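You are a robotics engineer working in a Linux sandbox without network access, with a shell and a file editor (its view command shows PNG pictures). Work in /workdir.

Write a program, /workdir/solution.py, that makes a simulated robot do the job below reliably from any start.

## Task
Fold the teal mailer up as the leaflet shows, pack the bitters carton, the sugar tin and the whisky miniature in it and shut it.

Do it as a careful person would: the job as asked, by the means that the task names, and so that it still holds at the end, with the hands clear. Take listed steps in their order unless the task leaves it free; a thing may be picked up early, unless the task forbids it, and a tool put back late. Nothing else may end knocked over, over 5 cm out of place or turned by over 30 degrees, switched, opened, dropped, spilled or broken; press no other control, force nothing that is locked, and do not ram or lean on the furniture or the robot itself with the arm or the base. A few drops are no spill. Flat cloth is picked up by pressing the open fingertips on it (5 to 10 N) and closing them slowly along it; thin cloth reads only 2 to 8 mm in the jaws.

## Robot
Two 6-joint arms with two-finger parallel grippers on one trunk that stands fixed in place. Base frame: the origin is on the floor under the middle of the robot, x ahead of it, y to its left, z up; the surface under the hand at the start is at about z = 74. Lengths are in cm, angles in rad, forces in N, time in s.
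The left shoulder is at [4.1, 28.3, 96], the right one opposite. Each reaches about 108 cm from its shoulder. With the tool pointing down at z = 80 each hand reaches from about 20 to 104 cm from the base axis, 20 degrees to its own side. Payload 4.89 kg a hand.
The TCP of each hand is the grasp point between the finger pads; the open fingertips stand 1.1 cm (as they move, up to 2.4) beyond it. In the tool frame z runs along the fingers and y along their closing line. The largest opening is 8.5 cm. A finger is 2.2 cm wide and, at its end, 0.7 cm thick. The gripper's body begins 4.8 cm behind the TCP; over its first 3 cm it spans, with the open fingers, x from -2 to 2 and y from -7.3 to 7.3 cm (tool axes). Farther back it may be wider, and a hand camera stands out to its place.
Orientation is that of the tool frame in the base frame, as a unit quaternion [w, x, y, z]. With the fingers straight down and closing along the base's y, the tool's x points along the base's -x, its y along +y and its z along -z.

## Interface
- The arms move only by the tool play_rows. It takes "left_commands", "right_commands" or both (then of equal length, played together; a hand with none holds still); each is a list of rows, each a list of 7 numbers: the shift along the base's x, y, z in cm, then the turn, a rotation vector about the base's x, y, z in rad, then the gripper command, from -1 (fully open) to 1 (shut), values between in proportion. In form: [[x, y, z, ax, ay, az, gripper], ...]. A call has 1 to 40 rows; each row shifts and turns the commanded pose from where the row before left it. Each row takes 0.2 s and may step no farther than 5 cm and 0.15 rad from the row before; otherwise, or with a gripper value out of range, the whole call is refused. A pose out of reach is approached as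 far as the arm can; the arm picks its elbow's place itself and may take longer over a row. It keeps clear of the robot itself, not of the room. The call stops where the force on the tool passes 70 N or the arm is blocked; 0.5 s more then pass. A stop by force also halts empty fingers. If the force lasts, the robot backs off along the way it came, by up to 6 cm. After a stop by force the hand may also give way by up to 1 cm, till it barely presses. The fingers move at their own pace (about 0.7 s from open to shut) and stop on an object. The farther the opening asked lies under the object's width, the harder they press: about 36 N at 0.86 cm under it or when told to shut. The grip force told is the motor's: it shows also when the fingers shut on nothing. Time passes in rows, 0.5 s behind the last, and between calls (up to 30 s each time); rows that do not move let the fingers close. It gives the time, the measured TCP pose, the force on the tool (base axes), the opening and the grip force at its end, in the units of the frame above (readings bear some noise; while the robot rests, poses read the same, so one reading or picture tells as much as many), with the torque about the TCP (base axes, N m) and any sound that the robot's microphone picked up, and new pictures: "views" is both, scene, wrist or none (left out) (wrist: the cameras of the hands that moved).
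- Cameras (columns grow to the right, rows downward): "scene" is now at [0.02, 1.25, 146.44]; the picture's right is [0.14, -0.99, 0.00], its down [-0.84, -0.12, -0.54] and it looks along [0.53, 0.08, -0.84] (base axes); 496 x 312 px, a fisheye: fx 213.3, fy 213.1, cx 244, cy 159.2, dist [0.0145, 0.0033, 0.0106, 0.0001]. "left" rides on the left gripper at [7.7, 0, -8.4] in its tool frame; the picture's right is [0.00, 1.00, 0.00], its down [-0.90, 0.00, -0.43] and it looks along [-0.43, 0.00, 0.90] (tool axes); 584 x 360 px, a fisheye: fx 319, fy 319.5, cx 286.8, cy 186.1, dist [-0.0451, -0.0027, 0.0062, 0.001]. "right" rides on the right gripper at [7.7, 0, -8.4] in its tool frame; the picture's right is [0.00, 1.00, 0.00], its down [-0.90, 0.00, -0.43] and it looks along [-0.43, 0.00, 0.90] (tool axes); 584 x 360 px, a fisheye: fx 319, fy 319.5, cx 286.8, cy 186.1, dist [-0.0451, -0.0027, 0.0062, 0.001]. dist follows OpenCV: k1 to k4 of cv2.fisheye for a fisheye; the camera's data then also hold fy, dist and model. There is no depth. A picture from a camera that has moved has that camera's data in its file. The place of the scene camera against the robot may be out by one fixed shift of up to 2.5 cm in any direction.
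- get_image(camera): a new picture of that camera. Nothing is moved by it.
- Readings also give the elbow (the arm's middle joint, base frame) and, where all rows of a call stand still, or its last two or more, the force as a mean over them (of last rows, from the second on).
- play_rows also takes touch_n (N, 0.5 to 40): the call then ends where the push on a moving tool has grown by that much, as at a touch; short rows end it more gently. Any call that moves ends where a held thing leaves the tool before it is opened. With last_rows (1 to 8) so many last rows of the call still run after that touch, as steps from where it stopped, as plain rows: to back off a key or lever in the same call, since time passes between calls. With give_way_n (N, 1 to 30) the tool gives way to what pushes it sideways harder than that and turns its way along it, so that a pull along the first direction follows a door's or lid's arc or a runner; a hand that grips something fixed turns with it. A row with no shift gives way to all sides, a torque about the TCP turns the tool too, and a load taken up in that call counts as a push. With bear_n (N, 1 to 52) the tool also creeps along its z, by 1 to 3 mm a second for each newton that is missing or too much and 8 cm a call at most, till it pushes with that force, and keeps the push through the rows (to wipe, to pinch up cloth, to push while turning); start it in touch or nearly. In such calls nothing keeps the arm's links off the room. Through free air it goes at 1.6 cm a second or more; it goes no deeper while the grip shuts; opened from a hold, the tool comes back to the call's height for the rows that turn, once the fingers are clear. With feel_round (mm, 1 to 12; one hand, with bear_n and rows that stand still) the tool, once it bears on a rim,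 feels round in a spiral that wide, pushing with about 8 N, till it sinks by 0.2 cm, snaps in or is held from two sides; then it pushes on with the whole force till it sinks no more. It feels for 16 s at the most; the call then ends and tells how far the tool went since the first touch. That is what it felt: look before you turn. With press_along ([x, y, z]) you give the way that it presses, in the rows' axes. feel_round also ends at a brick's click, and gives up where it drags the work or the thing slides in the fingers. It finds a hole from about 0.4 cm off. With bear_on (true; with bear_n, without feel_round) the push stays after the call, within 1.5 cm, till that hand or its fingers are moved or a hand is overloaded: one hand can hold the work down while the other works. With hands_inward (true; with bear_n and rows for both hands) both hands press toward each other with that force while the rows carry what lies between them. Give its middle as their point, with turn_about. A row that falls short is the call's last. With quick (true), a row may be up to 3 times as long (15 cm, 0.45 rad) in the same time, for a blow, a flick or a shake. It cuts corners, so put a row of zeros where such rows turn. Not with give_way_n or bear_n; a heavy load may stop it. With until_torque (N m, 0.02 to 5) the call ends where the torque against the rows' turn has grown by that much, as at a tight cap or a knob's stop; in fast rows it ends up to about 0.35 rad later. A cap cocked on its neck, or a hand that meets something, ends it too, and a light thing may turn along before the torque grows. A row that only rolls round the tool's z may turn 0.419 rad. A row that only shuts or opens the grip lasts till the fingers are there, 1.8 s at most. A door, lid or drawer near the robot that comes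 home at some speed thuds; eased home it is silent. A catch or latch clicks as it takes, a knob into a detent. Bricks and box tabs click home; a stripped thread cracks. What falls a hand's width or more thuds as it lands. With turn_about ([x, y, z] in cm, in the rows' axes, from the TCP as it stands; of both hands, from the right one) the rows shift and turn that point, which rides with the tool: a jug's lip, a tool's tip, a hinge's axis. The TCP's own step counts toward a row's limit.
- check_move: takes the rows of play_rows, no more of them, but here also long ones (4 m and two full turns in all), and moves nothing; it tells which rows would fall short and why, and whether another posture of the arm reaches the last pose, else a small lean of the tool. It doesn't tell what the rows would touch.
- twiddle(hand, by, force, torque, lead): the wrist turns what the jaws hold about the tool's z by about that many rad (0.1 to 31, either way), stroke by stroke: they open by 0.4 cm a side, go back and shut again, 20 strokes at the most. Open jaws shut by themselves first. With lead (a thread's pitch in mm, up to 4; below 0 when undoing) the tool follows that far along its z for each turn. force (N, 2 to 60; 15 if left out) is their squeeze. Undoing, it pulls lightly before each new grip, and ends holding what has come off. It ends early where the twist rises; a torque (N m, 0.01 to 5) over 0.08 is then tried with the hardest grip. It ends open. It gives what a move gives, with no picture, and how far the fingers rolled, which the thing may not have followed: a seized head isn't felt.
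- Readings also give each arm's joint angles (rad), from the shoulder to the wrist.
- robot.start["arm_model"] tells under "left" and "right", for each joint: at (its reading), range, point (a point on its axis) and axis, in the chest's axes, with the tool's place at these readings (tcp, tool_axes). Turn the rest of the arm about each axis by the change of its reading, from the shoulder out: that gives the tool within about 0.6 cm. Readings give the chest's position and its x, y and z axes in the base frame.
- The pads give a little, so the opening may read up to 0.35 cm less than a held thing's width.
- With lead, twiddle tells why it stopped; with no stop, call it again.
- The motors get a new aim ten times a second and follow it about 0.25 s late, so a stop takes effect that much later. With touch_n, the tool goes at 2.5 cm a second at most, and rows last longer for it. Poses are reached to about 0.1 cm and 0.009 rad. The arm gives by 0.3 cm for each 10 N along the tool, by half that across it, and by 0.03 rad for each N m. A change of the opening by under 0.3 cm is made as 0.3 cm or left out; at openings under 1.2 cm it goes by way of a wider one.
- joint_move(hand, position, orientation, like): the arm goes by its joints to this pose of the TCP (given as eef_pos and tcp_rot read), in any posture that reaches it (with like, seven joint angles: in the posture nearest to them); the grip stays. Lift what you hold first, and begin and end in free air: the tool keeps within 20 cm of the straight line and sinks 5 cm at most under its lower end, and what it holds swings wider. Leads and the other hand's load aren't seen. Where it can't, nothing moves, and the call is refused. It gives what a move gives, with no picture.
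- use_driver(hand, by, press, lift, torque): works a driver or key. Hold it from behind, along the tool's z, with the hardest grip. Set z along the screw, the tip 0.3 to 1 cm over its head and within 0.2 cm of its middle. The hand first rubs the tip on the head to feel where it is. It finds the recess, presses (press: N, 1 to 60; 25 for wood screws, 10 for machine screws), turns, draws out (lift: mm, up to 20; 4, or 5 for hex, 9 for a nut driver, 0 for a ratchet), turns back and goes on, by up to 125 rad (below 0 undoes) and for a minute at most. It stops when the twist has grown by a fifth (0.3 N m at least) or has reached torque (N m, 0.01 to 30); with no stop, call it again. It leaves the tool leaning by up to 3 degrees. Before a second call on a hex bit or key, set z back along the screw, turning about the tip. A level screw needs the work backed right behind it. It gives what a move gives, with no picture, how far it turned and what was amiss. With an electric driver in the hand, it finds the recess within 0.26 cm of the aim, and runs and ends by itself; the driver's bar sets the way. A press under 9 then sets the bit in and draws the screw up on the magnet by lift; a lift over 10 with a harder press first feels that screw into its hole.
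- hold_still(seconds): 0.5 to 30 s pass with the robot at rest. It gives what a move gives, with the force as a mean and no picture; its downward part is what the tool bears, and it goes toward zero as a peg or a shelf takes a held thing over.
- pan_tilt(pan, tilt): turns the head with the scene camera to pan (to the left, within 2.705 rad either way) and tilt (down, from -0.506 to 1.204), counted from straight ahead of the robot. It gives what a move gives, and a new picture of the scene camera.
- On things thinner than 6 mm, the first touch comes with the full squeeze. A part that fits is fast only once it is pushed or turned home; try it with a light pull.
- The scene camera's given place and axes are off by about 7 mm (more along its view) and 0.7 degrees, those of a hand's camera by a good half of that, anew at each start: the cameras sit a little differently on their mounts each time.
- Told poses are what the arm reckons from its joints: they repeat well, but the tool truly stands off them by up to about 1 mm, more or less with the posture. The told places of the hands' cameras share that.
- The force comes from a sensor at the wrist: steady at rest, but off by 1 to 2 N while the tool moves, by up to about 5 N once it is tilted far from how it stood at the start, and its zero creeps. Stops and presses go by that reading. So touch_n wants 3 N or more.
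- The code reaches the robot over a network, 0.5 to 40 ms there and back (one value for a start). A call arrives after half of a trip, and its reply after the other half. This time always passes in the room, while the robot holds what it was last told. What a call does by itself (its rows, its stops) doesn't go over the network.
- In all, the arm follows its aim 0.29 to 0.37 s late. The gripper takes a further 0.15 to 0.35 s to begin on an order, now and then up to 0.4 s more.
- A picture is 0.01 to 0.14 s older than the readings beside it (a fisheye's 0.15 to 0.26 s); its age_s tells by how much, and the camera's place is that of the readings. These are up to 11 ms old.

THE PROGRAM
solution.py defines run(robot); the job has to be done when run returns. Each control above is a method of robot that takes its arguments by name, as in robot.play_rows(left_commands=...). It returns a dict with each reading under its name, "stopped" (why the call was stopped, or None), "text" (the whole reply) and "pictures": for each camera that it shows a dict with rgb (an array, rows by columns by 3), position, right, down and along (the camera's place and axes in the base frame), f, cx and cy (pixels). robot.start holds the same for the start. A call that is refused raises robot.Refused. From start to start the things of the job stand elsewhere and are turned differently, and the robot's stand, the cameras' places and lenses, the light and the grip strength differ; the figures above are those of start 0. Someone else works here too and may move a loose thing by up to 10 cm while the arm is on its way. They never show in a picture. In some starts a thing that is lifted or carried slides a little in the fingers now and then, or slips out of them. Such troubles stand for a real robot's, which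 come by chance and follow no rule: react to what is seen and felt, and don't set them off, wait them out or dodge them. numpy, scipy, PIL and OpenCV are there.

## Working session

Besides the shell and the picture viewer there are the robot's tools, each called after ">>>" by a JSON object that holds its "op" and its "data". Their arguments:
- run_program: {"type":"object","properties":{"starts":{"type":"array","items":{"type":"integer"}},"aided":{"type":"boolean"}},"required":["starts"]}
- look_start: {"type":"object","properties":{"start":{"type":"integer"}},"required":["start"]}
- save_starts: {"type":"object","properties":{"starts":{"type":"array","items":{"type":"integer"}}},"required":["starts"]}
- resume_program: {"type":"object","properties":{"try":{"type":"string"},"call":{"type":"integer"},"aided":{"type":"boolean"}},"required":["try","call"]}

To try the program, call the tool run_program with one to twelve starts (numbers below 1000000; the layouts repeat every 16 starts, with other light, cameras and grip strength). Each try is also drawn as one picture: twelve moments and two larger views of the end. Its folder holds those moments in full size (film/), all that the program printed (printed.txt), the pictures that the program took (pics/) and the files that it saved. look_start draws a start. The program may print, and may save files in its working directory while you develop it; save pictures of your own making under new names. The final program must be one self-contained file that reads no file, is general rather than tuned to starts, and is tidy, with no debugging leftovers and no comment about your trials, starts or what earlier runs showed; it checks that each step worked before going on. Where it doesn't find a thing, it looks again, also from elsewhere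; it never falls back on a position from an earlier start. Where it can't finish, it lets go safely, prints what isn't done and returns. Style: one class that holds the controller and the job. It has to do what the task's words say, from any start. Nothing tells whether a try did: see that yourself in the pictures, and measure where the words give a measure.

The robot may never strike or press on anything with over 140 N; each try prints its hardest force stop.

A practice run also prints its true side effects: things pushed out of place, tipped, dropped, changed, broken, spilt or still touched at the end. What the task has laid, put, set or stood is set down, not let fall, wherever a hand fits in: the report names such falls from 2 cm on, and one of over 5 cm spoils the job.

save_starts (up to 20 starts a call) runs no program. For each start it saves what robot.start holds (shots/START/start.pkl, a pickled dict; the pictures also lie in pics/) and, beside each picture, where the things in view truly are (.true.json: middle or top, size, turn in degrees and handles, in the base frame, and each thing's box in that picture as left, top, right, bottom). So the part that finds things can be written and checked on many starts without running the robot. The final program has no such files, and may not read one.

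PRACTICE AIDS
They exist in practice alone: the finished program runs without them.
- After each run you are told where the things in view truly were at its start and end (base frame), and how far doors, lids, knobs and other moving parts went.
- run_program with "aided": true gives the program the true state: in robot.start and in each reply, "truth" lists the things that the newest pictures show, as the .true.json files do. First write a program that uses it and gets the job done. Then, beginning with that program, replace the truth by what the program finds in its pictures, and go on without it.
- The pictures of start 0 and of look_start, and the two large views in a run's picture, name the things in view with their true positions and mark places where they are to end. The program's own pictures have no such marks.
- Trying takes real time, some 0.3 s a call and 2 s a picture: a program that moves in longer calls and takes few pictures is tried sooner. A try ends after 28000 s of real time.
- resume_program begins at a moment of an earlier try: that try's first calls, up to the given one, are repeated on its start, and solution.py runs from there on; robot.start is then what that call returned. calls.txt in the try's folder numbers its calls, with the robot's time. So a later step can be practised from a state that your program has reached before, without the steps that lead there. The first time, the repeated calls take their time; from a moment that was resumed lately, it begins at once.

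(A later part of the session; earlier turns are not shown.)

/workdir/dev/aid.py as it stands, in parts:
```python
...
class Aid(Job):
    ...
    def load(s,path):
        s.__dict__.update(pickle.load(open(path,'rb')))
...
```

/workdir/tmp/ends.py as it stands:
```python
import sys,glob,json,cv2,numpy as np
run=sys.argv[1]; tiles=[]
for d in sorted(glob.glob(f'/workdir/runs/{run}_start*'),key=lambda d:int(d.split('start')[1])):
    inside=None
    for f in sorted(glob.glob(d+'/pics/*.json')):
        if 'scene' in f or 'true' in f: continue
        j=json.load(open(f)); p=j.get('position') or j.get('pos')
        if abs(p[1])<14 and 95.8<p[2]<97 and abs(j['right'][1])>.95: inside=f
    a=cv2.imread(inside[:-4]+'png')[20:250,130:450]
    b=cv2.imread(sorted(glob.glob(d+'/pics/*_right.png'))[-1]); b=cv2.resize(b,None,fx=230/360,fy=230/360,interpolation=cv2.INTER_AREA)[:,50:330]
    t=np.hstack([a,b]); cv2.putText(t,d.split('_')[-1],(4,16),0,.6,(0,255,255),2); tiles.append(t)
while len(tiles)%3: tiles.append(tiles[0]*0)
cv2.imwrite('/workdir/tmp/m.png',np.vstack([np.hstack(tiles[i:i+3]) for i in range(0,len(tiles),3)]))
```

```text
truly, at the start (base frame, cm): teal mailer middle [70.5, -12.1, 74.1], turned -118.0 degrees; bitters carton middle [74.0, -38.0, 74.9], turned 15.0 degrees; teal mailer inside top [70.9, -12.3, 74.3], turned -118.0 degrees; sugar tin middle [61.0, -46.5, 74.9], turned 78.0 degrees; whisky miniature middle [87.4, 27.5, 75.0], turned 80.0 degrees; teal mailer right inner wall middle [61.3, -29.6, 74.1], turned to 0.0 degrees (shut 90.0, open 0.0); teal mailer right wall top middle [62.9, -26.4, 74.1], turned to 0.0 degrees (shut 90.0, open 0.0); teal mailer right outer wall middle [64.6, -23.3, 74.1], turned to -0.0 degrees (shut 90.0,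 open 0.0); teal mailer right back ear middle [72.9, -26.4, 74.1], turned to 0.0 degrees (shut 90.0, open 0.0); teal mailer right front ear middle [57.4, -18.2, 74.1], turned to -0.0 degrees (shut 90.0, open 0.0); teal mailer right lid wing middle [81.2, -29.8, 74.1], turned to 0.0 degrees (shut 90.0, open 0.0); teal mailer left front ear middle [68.2, 2.1, 74.1], turned to -0.0 degrees (shut 90.0, open 0.0); teal mailer front wall middle [62.7, -8.0, 74.1], turned to 0.0 degrees (shut 90.0, open 0.0); teal mailer back wall middle [78.4, -16.3, 74.1], turned to -0.0 degrees (shut 90.0, open 0.0); teal mailer left outer wall middle [76.4, -1.0, 74.1], turned to -0.0 degrees (shut 90.0, open 0.0); teal mailer left wall top middle [78.1, 2.2, 74.1], turned to 0.0 degrees (shut 90.0, open 0.0)
truly, at the end (base frame, cm): teal mailer right wall top middle [60.7, -9.0, 80.6], turned to 90.5 degrees (shut 90.0, open 0.0); teal mailer left wall top middle [60.8, 9.1, 80.6], turned to 92.6 degrees (shut 90.0, open 0.0); teal mailer right lid wing middle [60.8, -8.2, 78.1], turned to 89.1 degrees (shut 90.0, open 0.0); teal mailer left lid wing middle [60.8, 8.3, 78.1], turned to 89.1 degrees (shut 90.0, open 0.0); teal mailer right outer wall middle [60.7, -9.3, 77.4], turned to 89.6 degrees (shut 90.0, open 0.0); teal mailer left outer wall middle [60.8, 9.4, 77.4], turned to 89.6 degrees (shut 90.0, open 0.0); teal mailer right inner wall middle [60.7, -8.6, 77.4], turned to 88.9 degrees (shut 90.0, open 0.0); teal mailer left inner wall middle [60.8, 8.7, 77.4], turned to 86.8 degrees (shut 90.0, open 0.0); teal mailer lid middle [60.8, 0.1, 80.5], turned to 90.5 degrees (shut 90.0, open 0.0); teal mailer front wall middle [55.0, 0.1, 77.4], turned to 89.2 degrees (shut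 90.0, open 0.0); teal mailer back wall middle [66.3, 0.0, 77.4], turned to 91.2 degrees (shut 90.0, open 0.0)
truly, parts that move: teal mailer right inner wall turns from 90 (shut) to 0 (open) degrees: 0 at the start, 0 to 109.7 on the way, 88.9 at the end; teal mailer right wall top turns from 90 (shut) to 0 (open) degrees: 0 at the start, -0.8 to 92.2 on the way, 90.5 at the end; teal mailer right outer wall turns from 90 (shut) to 0 (open) degrees: -0 at the start, -0 to 90.4 on the way, 89.6 at the end; teal mailer right back ear turns from 90 (shut) to 0 (open) degrees: 0 at the start, -32.6 to 144.8 on the way, 89.5 at the end; teal mailer right front ear turns from 90 (shut) to 0 (open) degrees: -0 at the start, -16.9 to 153 on the way, 89.5 at the end; teal mailer right lid wing turns from 90 (shut) to 0 (open) degrees: 0 at the start, 0 to 148.1 on the way, 89.1 at the end; teal mailer left front ear turns from 90 (shut) to 0 (open) degrees: -0 at the start, -16.9 to 149.9 on the way, 89.5 at the end; teal mailer front wall turns from 90 (shut) to 0 (open) degrees: 0 at the start, -3.6 to 142.5 on the way, 89.2 at the end
The mailer is folded, packed and shut.

start 59: the program ran to its end; ended at 625 s after 312 calls; force stops 0; side effects: none; picture: runs/061_start59/film.png
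truly, at the start (base frame, cm): teal mailer middle [57.1, 5.6, 74.1], turned -101.0 degrees; bitters carton middle [73.3, -25.9, 74.9], turned 167.0 degrees; teal mailer inside top [57.5, 5.5, 74.3], turned -101.0 degrees; sugar tin middle [86.6, -13.8, 74.9], turned 34.0 degrees; whisky miniature middle [71.7, 34.9, 75.0], turned 3.0 degrees; teal mailer right inner wall middle [53.4, -13.8, 74.1], turned to 0.0 degrees (shut 90.0, open 0.0); teal mailer right back ear middle [63.6, -7.4, 74.1], turned to 0.0 degrees (shut 90.0, open 0.0); teal mailer right wall top middle [54.1, -10.3, 74.1], turned to 0.0 degrees (shut 90.0, open 0.0); teal mailer right lid wing middle [72.5, -8.2, 74.1], turned to 0.0 degrees (shut 90.0, open 0.0); teal mailer left front ear middle [50.7, 18.5, 74.1], turned to -0.0 degrees (shut 90.0, open 0.0); teal mailer right outer wall middle [54.7, -6.8, 74.1], turned to -0.0 degrees (shut 90.0, open 0.0); teal mailer left wall top middle [60.1, 21.5, 74.1], turned to 0.0 degrees (shut 90.0, open 0.0); teal mailer left inner wall middle [60.8, 24.9, 74.1], turned to 0.0 degrees (shut 90.0, open 0.0); teal mailer left outer wall middle [59.5, 17.9, 74.1], turned to -0.0 degrees (shut 90.0, open 0.0); teal mailer front wall middle [48.4, 7.2, 74.1], turned to -0.0 degrees (shut 90.0, open 0.0); teal mailer left back ear middle [67.9, 15.2, 74.1], turned to 0.0 degrees (shut 90.0, open 0.0)
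truly, at the end (base frame, cm): teal mailer left wall top middle [55.6, 9.2, 80.6], turned to 92.6 degrees (shut 90.0, open 0.0); teal mailer right wall top middle [55.7, -8.9, 80.6], turned to 92.3 degrees (shut 90.0, open 0.0); teal mailer right lid wing middle [55.8, -8.1, 78.2], turned to 89.0 degrees (shut 90.0, open 0.0); teal mailer left lid wing middle [55.6, 8.4, 78.2], turned to 89.0 degrees (shut 90.0, open 0.0); teal mailer right outer wall middle [55.7, -9.2, 77.4], turned to 89.6 degrees (shut 90.0, open 0.0); teal mailer left outer wall middle [55.6, 9.5, 77.4], turned to 89.6 degrees (shut 90.0, open 0.0); teal mailer right inner wall middle [55.7, -8.5, 77.4], turned to 87.0 degrees (shut 90.0, open 0.0); teal mailer left inner wall middle [55.6, 8.8, 77.4], turned to 86.8 degrees (shut 90.0, open 0.0); teal mailer lid middle [55.7, 0.1, 80.6], turned to 89.7 degrees (shut 90.0, open 0.0); teal mailer tuck flap middle [50.3, 0.1, 77.6], turned to 90.0 degrees (shut 90.0, open 0.0); teal mailer front wall middle [50.0, 0.1, 77.4], turned to 89.3 degrees (shut 90.0, open 0.0); teal mailer back wall middle [61.2, 0.2, 77.4], turned to 91.1 degrees (shut 90.0, open 0.0)
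truly, parts that move: teal mailer right inner wall turns from 90 (shut) to 0 (open) degrees: 0 at the start, 0 to 109.4 on the way, 87 at the end; teal mailer right back ear turns from 90 (shut) to 0 (open) degrees: 0 at the start, -33.3 to 147.5 on the way, 89.5 at the end; teal mailer right wall top turns from 90 (shut) to 0 (open) degrees: 0 at the start, -0.8 to 98.1 on the way, 92.3 at the end; teal mailer right lid wing turns from 90 (shut) to 0 (open) degrees: 0 at the start, 0 to 150.9 on the way, 89 at the end; teal mailer left front ear turns from 90 (shut) to 0 (open) degrees: -0 at the start, -18.8 to 152.8 on the way, 89.5 at the end; teal mailer right outer wall turns from 90 (shut) to 0 (open) degrees: -0 at the start, -0.1 to 90.4 on the way, 89.6 at the end; teal mailer left wall top turns from 90 (shut) to 0 (open) degrees: 0 at the start, -0.2 to 98.7 on the way, 92.6 at the end; teal mailer left inner wall turns from 90 (shut) to 0 (open) degrees: 0 at the start, 0 to 106.1 on the way, 86.8 at the end
The mailer is folded, packed and shut.

start 60: the program ran to its end; ended at 650 s after 332 calls; force stops 0; side effects: none; picture: runs/061_start60/film.png
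truly, at the start (base frame, cm): teal mailer middle [62.6, 1.9, 74.1], turned -10.0 degrees; bitters carton middle [80.4, -14.1, 74.9], turned 38.0 degrees; teal mailer inside top [62.6, 2.3, 74.3], turned -10.0 degrees; sugar tin middle [51.0, -18.5, 74.9], turned -56.0 degrees; whisky miniature middle [53.6, 35.9, 75.0], turned 160.0 degrees; teal mailer tuck flap middle [66.9, 27.6, 74.1], turned to -0.0 degrees (shut 90.0, open 0.0); teal mailer lid middle [65.5, 19.3, 74.1], turned to -0.0 degrees (shut 90.0, open 0.0); teal mailer left lid wing middle [55.0, 21.1, 74.1], turned to 0.0 degrees (shut 90.0, open 0.0); teal mailer front wall middle [61.1, -6.8, 74.1], turned to 0.0 degrees (shut 90.0, open 0.0); teal mailer right lid wing middle [75.9, 17.6, 74.1], turned to 0.0 degrees (shut 90.0, open 0.0); teal mailer back wall middle [64.0, 10.7, 74.1], turned to -0.0 degrees (shut 90.0, open 0.0); teal mailer left front ear middle [49.8, -4.8, 74.1], turned to -0.0 degrees (shut 90.0, open 0.0); teal mailer right front ear middle [72.5, -8.6, 74.1], turned to -0.0 degrees (shut 90.0, open 0.0); teal mailer left back ear middle [52.7, 12.5, 74.1], turned to 0.0 degrees (shut 90.0, open 0.0); teal mailer right back ear middle [75.4, 8.7, 74.1], turned to 0.0 degrees (shut 90.0, open 0.0); teal mailer left outer wall middle [50.1, 4.0, 74.1], turned to -0.0 degrees (shut 90.0, open 0.0)
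truly, at the end (base frame, cm): teal mailer right wall top middle [55.1, -9.0, 80.6], turned to 92.2 degrees (shut 90.0, open 0.0); teal mailer left wall top middle [54.6, 9.0, 80.6], turned to 92.7 degrees (shut 90.0, open 0.0); teal mailer right lid wing middle [55.1, -8.2, 78.1], turned to 89.8 degrees (shut 90.0, open 0.0); teal mailer left lid wing middle [54.6, 8.2, 78.1], turned to 89.0 degrees (shut 90.0, open 0.0); teal mailer right outer wall middle [55.1, -9.4, 77.4], turned to 89.6 degrees (shut 90.0, open 0.0); teal mailer left outer wall middle [54.6, 9.3, 77.4], turned to 89.6 degrees (shut 90.0, open 0.0); teal mailer right inner wall middle [55.1, -8.7, 77.4], turned to 87.1 degrees (shut 90.0, open 0.0); teal mailer left inner wall middle [54.6, 8.6, 77.4], turned to 86.6 degrees (shut 90.0, open 0.0); teal mailer lid middle [54.9, 0.0, 80.6], turned to 89.9 degrees (shut 90.0, open 0.0); teal mailer tuck flap middle [49.4, -0.2, 77.5], turned to 89.8 degrees (shut 90.0, open 0.0); teal mailer front wall middle [49.1, -0.2, 77.4], turned to 89.2 degrees (shut 90.0, open 0.0); teal mailer back wall middle [60.4, 0.1, 77.4], turned to 91.2 degrees (shut 90.0, open 0.0)
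truly, parts that move: teal mailer tuck flap turns from 90 (shut) to 0 (open) degrees: -0 at the start, -0 to 127.3 on the way, 89.8 at the end; teal mailer lid turns from 90 (shut) to 0 (open) degrees: -0 at the start, -2.3 to 89.9 on the way, 89.9 at the end; teal mailer left lid wing turns from 90 (shut) to 0 (open) degrees: 0 at the start, 0 to 150.7 on the way, 89 at the end; teal mailer front wall turns from 90 (shut) to 0 (open) degrees: 0 at the start, -3.4 to 143.6 on the way, 89.2 at the end; teal mailer right lid wing turns from 90 (shut) to 0 (open) degrees: 0 at the start, 0 to 152.8 on the way, 89.8 at the end; teal mailer back wall turns from 90 (shut) to 0 (open) degrees: -0 at the start, -0.5 to 149.5 on the way, 91.2 at the end; teal mailer left front ear turns from 90 (shut) to 0 (open) degrees: -0 at the start, -19.7 to 152 on the way, 89.5 at the end; teal mailer right front ear turns from 90 (shut) to 0 (open) degrees: -0 at the start, -19.7 to 152.6 on the way, 89.5 at the end
The mailer is folded, packed and shut.

start 61: the program ran to its end; ended at 658 s after 350 calls; force stops 0; side effects: none; picture: runs/061_start61/film.png
truly, at the start (base frame, cm): teal mailer middle [57.0, -16.6, 74.1], turned -64.0 degrees; bitters carton middle [81.8, -30.2, 74.9], turned 150.0 degrees; teal mailer inside top [57.4, -16.5, 74.3], turned -64.0 degrees; sugar tin middle [57.6, -45.5, 74.9], turned 173.0 degrees; whisky miniature middle [72.7, 19.4, 75.0], turned 134.0 degrees; teal mailer right inner wall middle [65.8, -34.3, 74.1], turned to 0.0 degrees (shut 90.0, open 0.0); teal mailer right wall top middle [64.2, -31.1, 74.1], turned to 0.0 degrees (shut 90.0, open 0.0); teal mailer right front ear middle [54.3, -30.8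, 74.1], turned to -0.0 degrees (shut 90.0, open 0.0); teal mailer right outer wall middle [62.6, -27.9, 74.1], turned to -0.0 degrees (shut 90.0, open 0.0); teal mailer left inner wall middle [48.3, 1.0, 74.1], turned to 0.0 degrees (shut 90.0, open 0.0); teal mailer left wall top middle [49.9, -2.1, 74.1], turned to 0.0 degrees (shut 90.0, open 0.0); teal mailer left back ear middle [59.8, -2.4, 74.1], turned to 0.0 degrees (shut 90.0, open 0.0); teal mailer right back ear middle [70.0, -23.1, 74.1], turned to 0.0 degrees (shut 90.0, open 0.0); teal mailer left lid wing middle [68.2, 0.7, 74.1], turned to 0.0 degrees (shut 90.0, open 0.0); teal mailer left outer wall middle [51.4, -5.4, 74.1], turned to -0.0 degrees (shut 90.0, open 0.0); teal mailer front wall middle [49.1, -20.6, 74.1], turned to 0.0 degrees (shut 90.0, open 0.0)
truly, at the end (base frame, cm): teal mailer right wall top middle [55.0, -9.0, 80.6], turned to 92.1 degrees (shut 90.0, open 0.0); teal mailer left wall top middle [55.0, 9.0, 80.6], turned to 92.5 degrees (shut 90.0, open 0.0); teal mailer right lid wing middle [55.1, -8.2, 78.0], turned to 89.9 degrees (shut 90.0, open 0.0); teal mailer left lid wing middle [55.2, 8.3, 78.1], turned to 89.1 degrees (shut 90.0, open 0.0); teal mailer right outer wall middle [55.0, -9.3, 77.4], turned to 89.6 degrees (shut 90.0, open 0.0); teal mailer left outer wall middle [55.0, 9.4, 77.4], turned to 89.6 degrees (shut 90.0, open 0.0); teal mailer right inner wall middle [55.0, -8.6, 77.4], turned to 87.3 degrees (shut 90.0, open 0.0); teal mailer left inner wall middle [55.0, 8.7, 77.4], turned to 86.8 degrees (shut 90.0, open 0.0); teal mailer lid middle [55.1, 0.0, 80.5], turned to 91.1 degrees (shut 90.0, open 0.0); teal mailer front wall middle [49.3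, 0.0, 77.4], turned to 89.4 degrees (shut 90.0, open 0.0); teal mailer back wall middle [60.6, 0.0, 77.4], turned to 91.0 degrees (shut 90.0, open 0.0)
truly, parts that move: teal mailer right inner wall turns from 90 (shut) to 0 (open) degrees: 0 at the start, 0 to 106.9 on the way, 87.3 at the end; teal mailer right wall top turns from 90 (shut) to 0 (open) degrees: 0 at the start, -0.8 to 94.1 on the way, 92.1 at the end; teal mailer right front ear turns from 90 (shut) to 0 (open) degrees: -0 at the start, -21.8 to 154.7 on the way, 89.5 at the end; teal mailer right outer wall turns from 90 (shut) to 0 (open) degrees: -0 at the start, -0.1 to 90.4 on the way, 89.6 at the end; teal mailer left inner wall turns from 90 (shut) to 0 (open) degrees: 0 at the start, -0.1 to 108.4 on the way, 86.8 at the end; teal mailer left wall top turns from 90 (shut) to 0 (open) degrees: 0 at the start, -0.2 to 99.3 on the way, 92.5 at the end; teal mailer left back ear turns from 90 (shut) to 0 (open) degrees: 0 at the start, -31.5 to 143.7 on the way, 89.5 at the end; teal mailer right back ear turns from 90 (shut) to 0 (open) degrees: 0 at the start, -32.7 to 147.3 on the way, 89.5 at the end
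Letting go: stopped in row 7 (right hand): the held thing left the tool; the commanded pose is now the measured one
The mailer is folded, packed and shut.

start 62: the program ran to its end; ended at 663 s after 329 calls; force stops 0; side effects: none; picture: runs/061_start62/film.png
truly, at the start (base frame, cm): teal mailer middle [61.2, -1.7, 74.1], turned -114.0 degrees; bitters carton middle [57.6, -31.5, 74.9], turned 154.0 degrees; teal mailer inside top [61.5, -1.9, 74.3], turned -114.0 degrees; sugar tin middle [49.0, -43.7, 74.9], turned 85.0 degrees; whisky miniature middle [49.0, 31.5, 75.0], turned -107.0 degrees; teal mailer left front ear middle [58.0, 12.4, 74.1], turned to -0.0 degrees (shut 90.0, open 0.0); teal mailer front wall middle [53.1, 2.0, 74.1], turned to 0.0 degrees (shut 90.0, open 0.0); teal mailer left outer wall middle [66.4, 9.8, 74.1], turned to -0.0 degrees (shut 90.0, open 0.0); teal mailer left wall top middle [67.9, 13.0, 74.1], turned to 0.0 degrees (shut 90.0, open 0.0); teal mailer left inner wall middle [69.3, 16.2, 74.1], turned to 0.0 degrees (shut 90.0, open 0.0); teal mailer left back ear middle [73.9, 5.1, 74.1], turned to 0.0 degrees (shut 90.0, open 0.0); teal mailer right front ear middle [48.4, -8.5, 74.1], turned to -0.0 degrees (shut 90.0, open 0.0); teal mailer back wall middle [69.3, -5.4, 74.1], turned to -0.0 degrees (shut 90.0, open 0.0); teal mailer right lid wing middle [72.8, -18.7, 74.1], turned to 0.0 degrees (shut 90.0, open 0.0); teal mailer right back ear middle [64.4, -15.8, 74.1], turned to 0.0 degrees (shut 90.0, open 0.0); teal mailer right outer wall middle [55.9, -13.2, 74.1], turned to -0.0 degrees (shut 90.0, open 0.0)
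truly, at the end (base frame, cm): teal mailer left wall top middle [54.8, 9.2, 80.6], turned to 92.8 degrees (shut 90.0, open 0.0); teal mailer right wall top middle [55.2, -8.8, 80.6], turned to 92.0 degrees (shut 90.0, open 0.0); teal mailer right lid wing middle [55.2, -8.0, 78.1], turned to 89.1 degrees (shut 90.0, open 0.0); teal mailer left lid wing middle [55.0, 8.5, 78.1], turned to 89.1 degrees (shut 90.0, open 0.0); teal mailer right outer wall middle [55.2, -9.1, 77.4], turned to 89.6 degrees (shut 90.0, open 0.0); teal mailer left outer wall middle [54.8, 9.6, 77.4], turned to 89.6 degrees (shut 90.0, open 0.0); teal mailer right inner wall middle [55.2, -8.4, 77.4], turned to 87.3 degrees (shut 90.0, open 0.0); teal mailer left inner wall middle [54.9, 8.9, 77.4], turned to 86.6 degrees (shut 90.0, open 0.0); teal mailer lid middle [55.1, 0.2, 80.5], turned to 90.5 degrees (shut 90.0, open 0.0); teal mailer front wall middle [49.3, 0.1, 77.4], turned to 89.3 degrees (shut 90.0, open 0.0); teal mailer back wall middle [60.6, 0.3, 77.4], turned to 91.0 degrees (shut 90.0, open 0.0)
truly, parts that move: teal mailer left front ear turns from 90 (shut) to 0 (open) degrees: -0 at the start, -18.1 to 154.2 on the way, 89.5 at the end; teal mailer front wall turns from 90 (shut) to 0 (open) degrees: 0 at the start, -3.5 to 143 on the way, 89.3 at the end; teal mailer left outer wall turns from 90 (shut) to 0 (open) degrees: -0 at the start, -0 to 90.4 on the way, 89.6 at the end; teal mailer left wall top turns from 90 (shut) to 0 (open) degrees: 0 at the start, -0.4 to 99.4 on the way, 92.8 at the end; teal mailer left inner wall turns from 90 (shut) to 0 (open) degrees: 0 at the start, 0 to 109.4 on the way, 86.6 at the end; teal mailer left back ear turns from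 90 (shut) to 0 (open) degrees: 0 at the start, -32.9 to 149 on the way, 89.5 at the end; teal mailer right front ear turns from 90 (shut) to 0 (open) degrees: -0 at the start, -18.1 to 150.1 on the way, 89.5 at the end; teal mailer back wall turns from 90 (shut) to 0 (open) degrees: -0 at the start, -0.5 to 149.8 on the way, 91 at the end
The mailer is folded, packed and shut.

start 68: the program ran to its end; ended at 675 s after 355 calls; force stops 0; side effects: none; picture: runs/061_start68/film.png
truly, at the start (base frame, cm): teal mailer middle [68.3, -12.7, 74.1], turned 120.0 degrees; bitters carton middle [74.3, -41.1, 74.9], turned 12.0 degrees; teal mailer inside top [68.0, -12.9, 74.3], turned 120.0 degrees; sugar tin middle [61.6, -54.1, 74.9], turned -148.0 degrees; whisky miniature middle [79.8, 23.2, 75.0], turned -35.0 degrees; teal mailer right inner wall middle [58.3, 4.3, 74.1], turned to 0.0 degrees (shut 90.0, open 0.0); teal mailer right wall top middle [60.1, 1.2, 74.1], turned to 0.0 degrees (shut 90.0, open 0.0); teal mailer right front ear middle [70.1, 1.6, 74.1], turned to -0.0 degrees (shut 90.0, open 0.0); teal mailer left lid wing middle [58.4, -30.8, 74.1], turned to 0.0 degrees (shut 90.0, open 0.0); teal mailer right outer wall middle [61.9, -1.8, 74.1], turned to -0.0 degrees (shut 90.0, open 0.0); teal mailer left back ear middle [66.5, -27.1, 74.1], turned to 0.0 degrees (shut 90.0, open 0.0); teal mailer right back ear middle [54.9, -7.2, 74.1], turned to 0.0 degrees (shut 90.0, open 0.0); teal mailer tuck flap middle [45.8, -25.9, 74.1], turned to -0.0 degrees (shut 90.0, open 0.0); teal mailer lid middle [53.1, -21.6, 74.1], turned to -0.0 degrees (shut 90.0, open 0.0); teal mailer front wall middle [76.0, -8.2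, 74.1], turned to 0.0 degrees (shut 90.0, open 0.0); teal mailer left inner wall middle [78.3, -29.7, 74.1], turned to 0.0 degrees (shut 90.0, open 0.0)
truly, at the end (base frame, cm): teal mailer left wall top middle [61.3, 9.1, 80.6], turned to 92.7 degrees (shut 90.0, open 0.0); teal mailer right wall top middle [61.5, -8.9, 80.6], turned to 92.3 degrees (shut 90.0, open 0.0); teal mailer left lid wing middle [61.4, 8.3, 78.1], turned to 89.1 degrees (shut 90.0, open 0.0); teal mailer right lid wing middle [61.5, -8.2, 78.1], turned to 89.1 degrees (shut 90.0, open 0.0); teal mailer left outer wall middle [61.3, 9.4, 77.4], turned to 89.6 degrees (shut 90.0, open 0.0); teal mailer right outer wall middle [61.5, -9.3, 77.4], turned to 89.6 degrees (shut 90.0, open 0.0); teal mailer left inner wall middle [61.3, 8.7, 77.4], turned to 86.7 degrees (shut 90.0, open 0.0); teal mailer right inner wall middle [61.5, -8.6, 77.4], turned to 87.0 degrees (shut 90.0, open 0.0); teal mailer lid middle [61.4, 0.1, 80.5], turned to 90.2 degrees (shut 90.0, open 0.0); teal mailer front wall middle [55.7, 0.0, 77.4], turned to 89.2 degrees (shut 90.0, open 0.0); teal mailer back wall middle [67.0, 0.1, 77.4], turned to 91.2 degrees (shut 90.0, open 0.0)
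truly, parts that move: teal mailer right inner wall turns from 90 (shut) to 0 (open) degrees: 0 at the start, 0 to 108.7 on the way, 87 at the end; teal mailer right wall top turns from 90 (shut) to 0 (open) degrees: 0 at the start, -0.8 to 98.1 on the way, 92.3 at the end; teal mailer right front ear turns from 90 (shut) to 0 (open) degrees: -0 at the start, -20.9 to 151.3 on the way, 89.5 at the end; teal mailer left lid wing turns from 90 (shut) to 0 (open) degrees: 0 at the start, 0 to 149.2 on the way, 89.1 at the end; teal mailer right outer wall turns from 90 (shut) to 0 (open) degrees: -0 at the start, -0 to 90.4 on the way, 89.6 at the end; teal mailer left back ear turns from 90 (shut) to 0 (open) degrees: 0 at the start, -31.8 to 145 on the way, 89.5 at the end; teal mailer right back ear turns from 90 (shut) to 0 (open) degrees: 0 at the start, -32.2 to 147.3 on the way, 89.5 at the end; teal mailer tuck flap turns from 90 (shut) to 0 (open) degrees: -0 at the start, -0 to 128.7 on the way, 89.4 at the end
The mailer is folded, packed and shut.
```

```bash
cd /workdir && cmp solution.py dev/solution_061.py && echo same && wc -l solution.py && python tmp/ends.py 061 && ls runs | tail -15
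```

```text
same
1158 solution.py
058_start44
059_start52
060_start52
061_start51
061_start53
061_start54
061_start55
061_start56
061_start57
061_start58
061_start59
061_start60
061_start61
061_start62
061_start68
```

```bash
cd /workdir && cat runs/061_start61/printed.txt | tail -40; ls runs/061_start61 runs/061_start61/pics | head -150; grep -n -i "left the tool" runs/061_start61/calls.txt
```

```text
Letting go: stopped in row 7 (right hand): the held thing left the tool; the commanded pose is now the measured one
The mailer is folded, packed and shut.
runs/061_start61:
calls.txt
film
film.png
pics
printed.txt
solution.py

runs/061_start61/pics:
000_left.json
000_left.png
000_right.json
000_right.png
000_scene.json
000_scene.png
002_left.json
002_left.png
003_right.json
003_right.png
004_scene.json
004_scene.png
006_left.json
006_left.png
007_right.json
007_right.png
008_scene.json
008_scene.png
010_left.json
010_left.png
011_right.json
011_right.png
012_scene.json
012_scene.png
014_left.json
014_left.png
015_right.json
015_right.png
016_scene.json
016_scene.png
018_left.json
018_left.png
021_left.json
021_left.png
034_left.json
034_left.png
035_right.json
035_right.png
036_scene.json
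036_scene.png
045_left.json
045_left.png
046_right.json
046_right.png
047_scene.json
047_scene.png
056_left.json
056_left.png
057_right.json
057_right.png
058_scene.json
058_scene.png
086_left.json
086_left.png
087_right.json
087_right.png
088_scene.json
088_scene.png
096_left.json
096_left.png
097_right.json
097_right.png
098_scene.json
098_scene.png
110_left.json
110_left.png
111_right.json
111_right.png
112_scene.json
112_scene.png
133_left.json
133_left.png
134_right.json
134_right.png
135_scene.json
135_scene.png
155_left.json
155_left.png
156_right.json
156_right.png
157_scene.json
157_scene.png
188_left.json
188_left.png
189_right.json
189_right.png
190_scene.json
190_scene.png
215_left.json
215_left.png
216_right.json
216_right.png
217_scene.json
217_scene.png
219_right.json
219_right.png
221_right.json
221_right.png
227_left.json
227_left.png
228_right.json
228_right.png
229_scene.json
229_scene.png
235_right.json
235_right.png
241_right.json
241_right.png
245_right.json
245_right.png
247_right.json
247_right.png
253_left.json
253_left.png
254_right.json
254_right.png
255_scene.json
255_scene.png
262_left.json
262_left.png
263_right.json
263_right.png
264_scene.json
264_scene.png
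267_right.json
267_right.png
270_left.json
270_left.png
271_right.json
271_right.png
272_scene.json
272_scene.png
281_left.json
281_left.png
282_right.json
282_right.png
283_scene.json
283_scene.png
285_right.json
285_right.png
287_right.json
```

View /workdir/tmp/m.png

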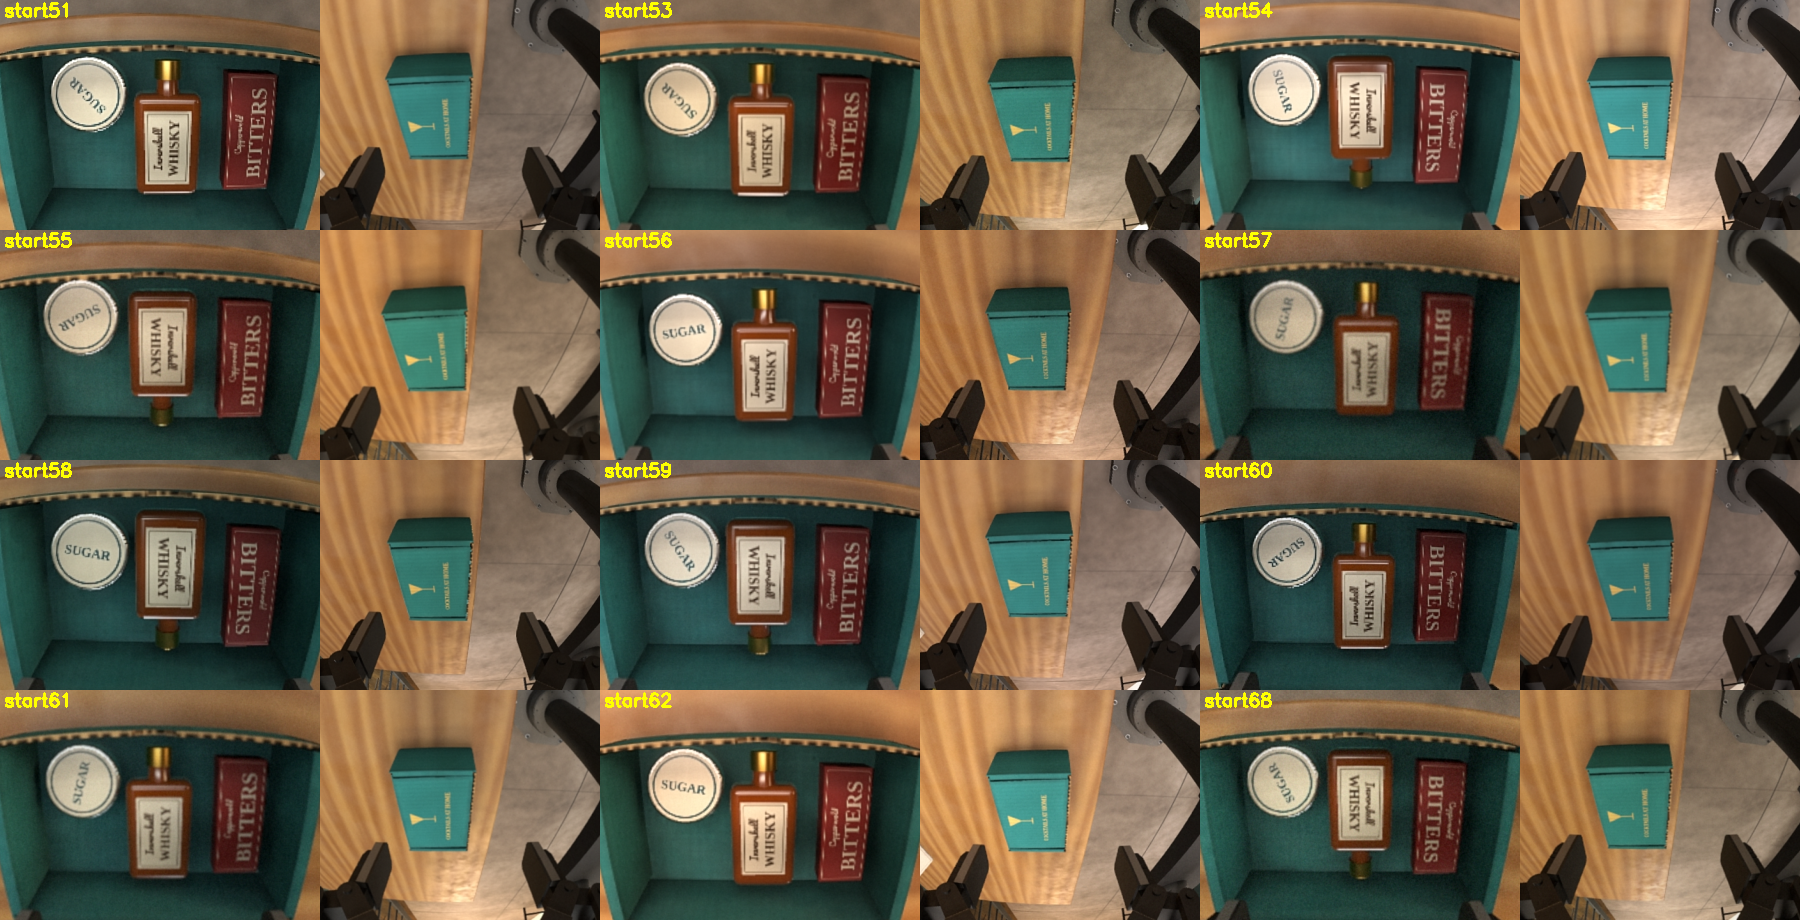

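```bash
cd /workdir && sed -n 210,345p runs/061_start61/calls.txt | cut -c1-200; ls runs/061_start61/pics | grep png | tail -50; cat tmp/ends.py
```

```text
210 419.1 s get_image
211 421.2 s play_rows
212 424.0 s play_rows
213 424.1 s get_image
214 425.7 s play_rows
215 425.7 s get_image
216 427.3 s play_rows
217 428.9 s play_rows
218 430.1 s play_rows
219 431.1 s play_rows
220 434.1 s play_rows
221 434.1 s get_image
222 434.2 s get_image
223 434.2 s get_image
224 436.1 s play_rows
225 436.9 s play_rows
226 438.5 s play_rows
227 439.7 s play_rows
228 442.1 s play_rows
229 446.1 s play_rows
230 446.2 s get_image
231 446.2 s get_image
232 446.2 s get_image
233 449.6 s play_rows
234 452.2 s play_rows
235 452.2 s get_image
236 454.2 s play_rows
237 456.2 s play_rows
238 456.3 s get_image
239 456.3 s get_image
240 456.3 s get_image
241 459.8 s play_rows
242 463.7 s play_rows
243 465.5 s play_rows
244 466.3 s play_rows
245 467.1 s play_rows
246 468.3 s play_rows
247 469.5 s play_rows
248 473.1 s play_rows
249 473.1 s get_image
250 473.1 s get_image
251 473.1 s get_image
252 477.7 s play_rows
253 477.7 s get_image
254 479.3 s play_rows
255 479.3 s get_image
256 481.0 s play_rows
257 482.6 s play_rows
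258 484.4 s play_rows
259 485.4 s play_rows
260 487.0 s play_rows
261 487.1 s get_image
262 487.1 s get_image
263 487.1 s get_image
264 490.5 s play_rows
265 492.3 s play_rows
266 493.5 s play_rows
267 495.1 s play_rows
268 496.5 s play_rows
269 496.5 s get_image
270 498.7 s play_rows
271 502.1 s play_rows
272 504.9 s play_rows
273 506.5 s play_rows
274 507.9 s play_rows
275 508.0 s get_image
276 510.8 s play_rows
277 514.5 s play_rows
278 514.5 s get_image
279 516.3 s play_rows
280 516.4 s get_image
281 518.1 s play_rows
282 520.1 s play_rows
283 521.3 s play_rows
284 522.4 s play_rows
285 525.1 s play_rows
286 525.2 s get_image
287 525.2 s get_image
288 525.2 s get_image
289 528.7 s play_rows
290 530.5 s play_rows
291 531.7 s play_rows
292 533.4 s play_rows
293 534.8 s play_rows
294 534.8 s get_image
295 537.0 s play_rows
296 540.2 s play_rows
297 544.5 s play_rows
298 546.3 s play_rows
299 547.1 s play_rows
300 549.5 s play_rows
301 552.9 s play_rows
302 559.5 s hold_still
303 561.8 s play_rows
304 563.6 s play_rows
305 564.4 s play_rows
306 565.8 s play_rows
307 567.0 s play_rows
308 570.6 s play_rows
309 570.6 s get_image
310 570.7 s get_image
311 570.7 s get_image
312 574.1 s play_rows
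313 578.1 s play_rows
314 578.9 s play_rows
315 581.3 s play_rows
316 584.8 s play_rows
317 591.3 s hold_still
318 593.5 s play_rows
319 595.3 s play_rows
320 596.1 s play_rows
321 597.7 s play_rows
322 598.9 s play_rows
323 602.5 s play_rows
324 602.5 s get_image
325 602.6 s get_image
326 602.6 s get_image
327 604.4 s play_rows
328 605.6 s play_rows
329 607.0 s play_rows
330 611.0 s play_rows
331 612.2 s play_rows
332 613.6 s play_rows
333 619.0 s play_rows
334 620.4 s play_rows
335 621.6 s play_rows
336 622.6 s play_rows
337 624.6 s play_rows
338 627.6 s play_rows
339 631.2 s play_rows
340 637.2 s play_rows
341 640.2 s play_rows
342 643.6 s play_rows
343 652.1 s hold_still
344 654.4 s play_rows
345 655.3 s play_rows
188_left.png
189_right.png
190_scene.png
215_left.png
216_right.png
217_scene.png
219_right.png
221_right.png
227_left.png
228_right.png
229_scene.png
235_right.png
241_right.png
245_right.png
247_right.png
253_left.png
254_right.png
255_scene.png
262_left.png
263_right.png
264_scene.png
267_right.png
270_left.png
271_right.png
272_scene.png
281_left.png
282_right.png
283_scene.png
285_right.png
287_right.png
293_left.png
294_right.png
295_scene.png
301_right.png
307_right.png
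311_left.png
313_left.png
319_left.png
320_right.png
321_scene.png
327_left.png
343_left.png
344_right.png
345_scene.png
359_left.png
360_right.png
361_scene.png
384_left.png
385_right.png
386_scene.png
import sys,glob,json,cv2,numpy as np
run=sys.argv[1]; tiles=[]
for d in sorted(glob.glob(f'/workdir/runs/{run}_start*'),key=lambda d:int(d.split('start')[1])):
    inside=None
    for f in sorted(glob.glob(d+'/pics/*.json')):
        if 'scene' in f or 'true' in f: continue
        j=json.load(open(f)); p=j.get('position') or j.get('pos')
        if abs(p[1])<14 and 95.8<p[2]<97 and abs(j['right'][1])>.95: inside=f
    a=cv2.imread(inside[:-4]+'png')[20:250,130:450]
    b=cv2.imread(sorted(glob.glob(d+'/pics/*_right.png'))[-1]); b=cv2.resize(b,None,fx=230/360,fy=230/360,interpolation=cv2.INTER_AREA)[:,50:330]
    t=np.hstack([a,b]); cv2.putText(t,d.split('_')[-1],(4,16),0,.6,(0,255,255),2); tiles.append(t)
while len(tiles)%3: tiles.append(tiles[0]*0)
cv2.imwrite('/workdir/tmp/m.png',np.vstack([np.hstack(tiles[i:i+3]) for i in range(0,len(tiles),3)]))
```

```bash
cd /workdir && python - <<'E'
import glob,json,cv2,numpy as np,os
d='runs/061_start61/pics'
t=[]
for f in sorted(glob.glob(d+'/*.png')):
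    n=int(os.path.basename(f)[:3])
    if 215<=n<=327 and 'scene' not in f:
        j=json.load(open(f[:-3]+'json')); p=j.get('position') or j.get('pos')
        a=cv2.resize(cv2.imread(f),None,fx=.55,fy=.55,interpolation=cv2.INTER_AREA)
        cv2.putText(a,os.path.basename(f)[:-4]+' '+str(np.round(p,0)),(4,14),0,.45,(0,255,255),1); t.append(a)
while len(t)%6: t.append(t[0]*0)
cv2.imwrite('tmp/slip61.png',np.vstack([np.hstack(t[i:i+6]) for i in range(0,len(t),6)]))
print(len(t))
E
grep -n "Letting go" -B32 -A22 solution.py | sed -n 1,120p
```

```text
30
353-        self.carrier = None  # the hand that holds a loose thing, and that thing
354-        self.holder = None  # the hand that holds the mailer
355-
356-    def stages(self):
357-        yield "find the mailer and the things", self.survey, ()
358-        yield "make room for folding", self.make_room, ()
359-        yield "fold the back wall up", self.fold_back_wall, ()
360-        yield "fold the front wall up", self.fold_front_wall, ()
361-        for side in (LEFT, RIGHT):
362-            yield f"fold the {HAND[side]} ears in", self.fold_ears, (side,)
363-        for side in (RIGHT, LEFT):
364-            yield f"fold the {HAND[side]} wall and lock it", self.fold_side_wall, (side,)
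365-        for name in (CARTON, TIN, MINIATURE):
366-            yield f"pack the {name}", self.pack, (name,)
367-        for side in (LEFT, RIGHT):
368-            yield f"fold the {HAND[side]} wing in", self.fold_wing, (side,)
369-        yield "shut the lid", self.close, ()
370-
371-    def work(self):
372-        stages = list(self.stages())
373-        for k, (_, stage, arguments) in enumerate(stages):
374-            attempts = 6 if stage in (self.make_room, self.pack) else 3  # loose things may slip more than once
375-            if not any(self.attempt(stage, arguments) for _ in range(attempts)):
376-                print("Not done: " + "; ".join(what for what, _, _ in stages[k:]) + ".")
377-                return
378-        print("The mailer is folded, packed and shut.")
379-
380-    def attempt(self, stage, arguments):
381-        """Every stage ends with the hands free and tells whether it worked."""
382-        try:
383-            return stage(*arguments)
384-        except (RuntimeError, self.robot.Refused) as trouble:
385:            print(f"Letting go: {trouble}")
386-            self.let_go()
387-            return False
388-
389-    def let_go(self):
390-        if self.carrier is not None:
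391-            side, name = self.carrier
392-            self.things[name][:2] = self.aim[side][:2]
393-            if self.holds(side, name):
394-                self.touch(side, [0, 0, TABLE + GRASP - self.aim[side][2]])
395-            self.looks[name] = [THINGS[name], {**THINGS[name], **TUMBLED[name]}]
396-        self.carrier = self.holder = None
397-        for side in HAND:
398-            self.resync(side)
399-            self.grip(side, min(OPEN, self.opening(side) + 1.5))
400-            pose = self.aim[side].copy()
401-            pose[:3] -= attitude(pose).apply([0, 0, 8])
402-            self.play({side: [pose, pose + [0, 0, max(0, TABLE + 25 - pose[2]), 0, 0, 0, 0]]}, step=2)
403-        if self.box is not None:
404-            with suppress(RuntimeError, self.robot.Refused):
405-                self.look("back", "front", "lid", *[("outer", side) for side in HAND])
406-
407-    # ---------------------------------------------------------------------- arms
```

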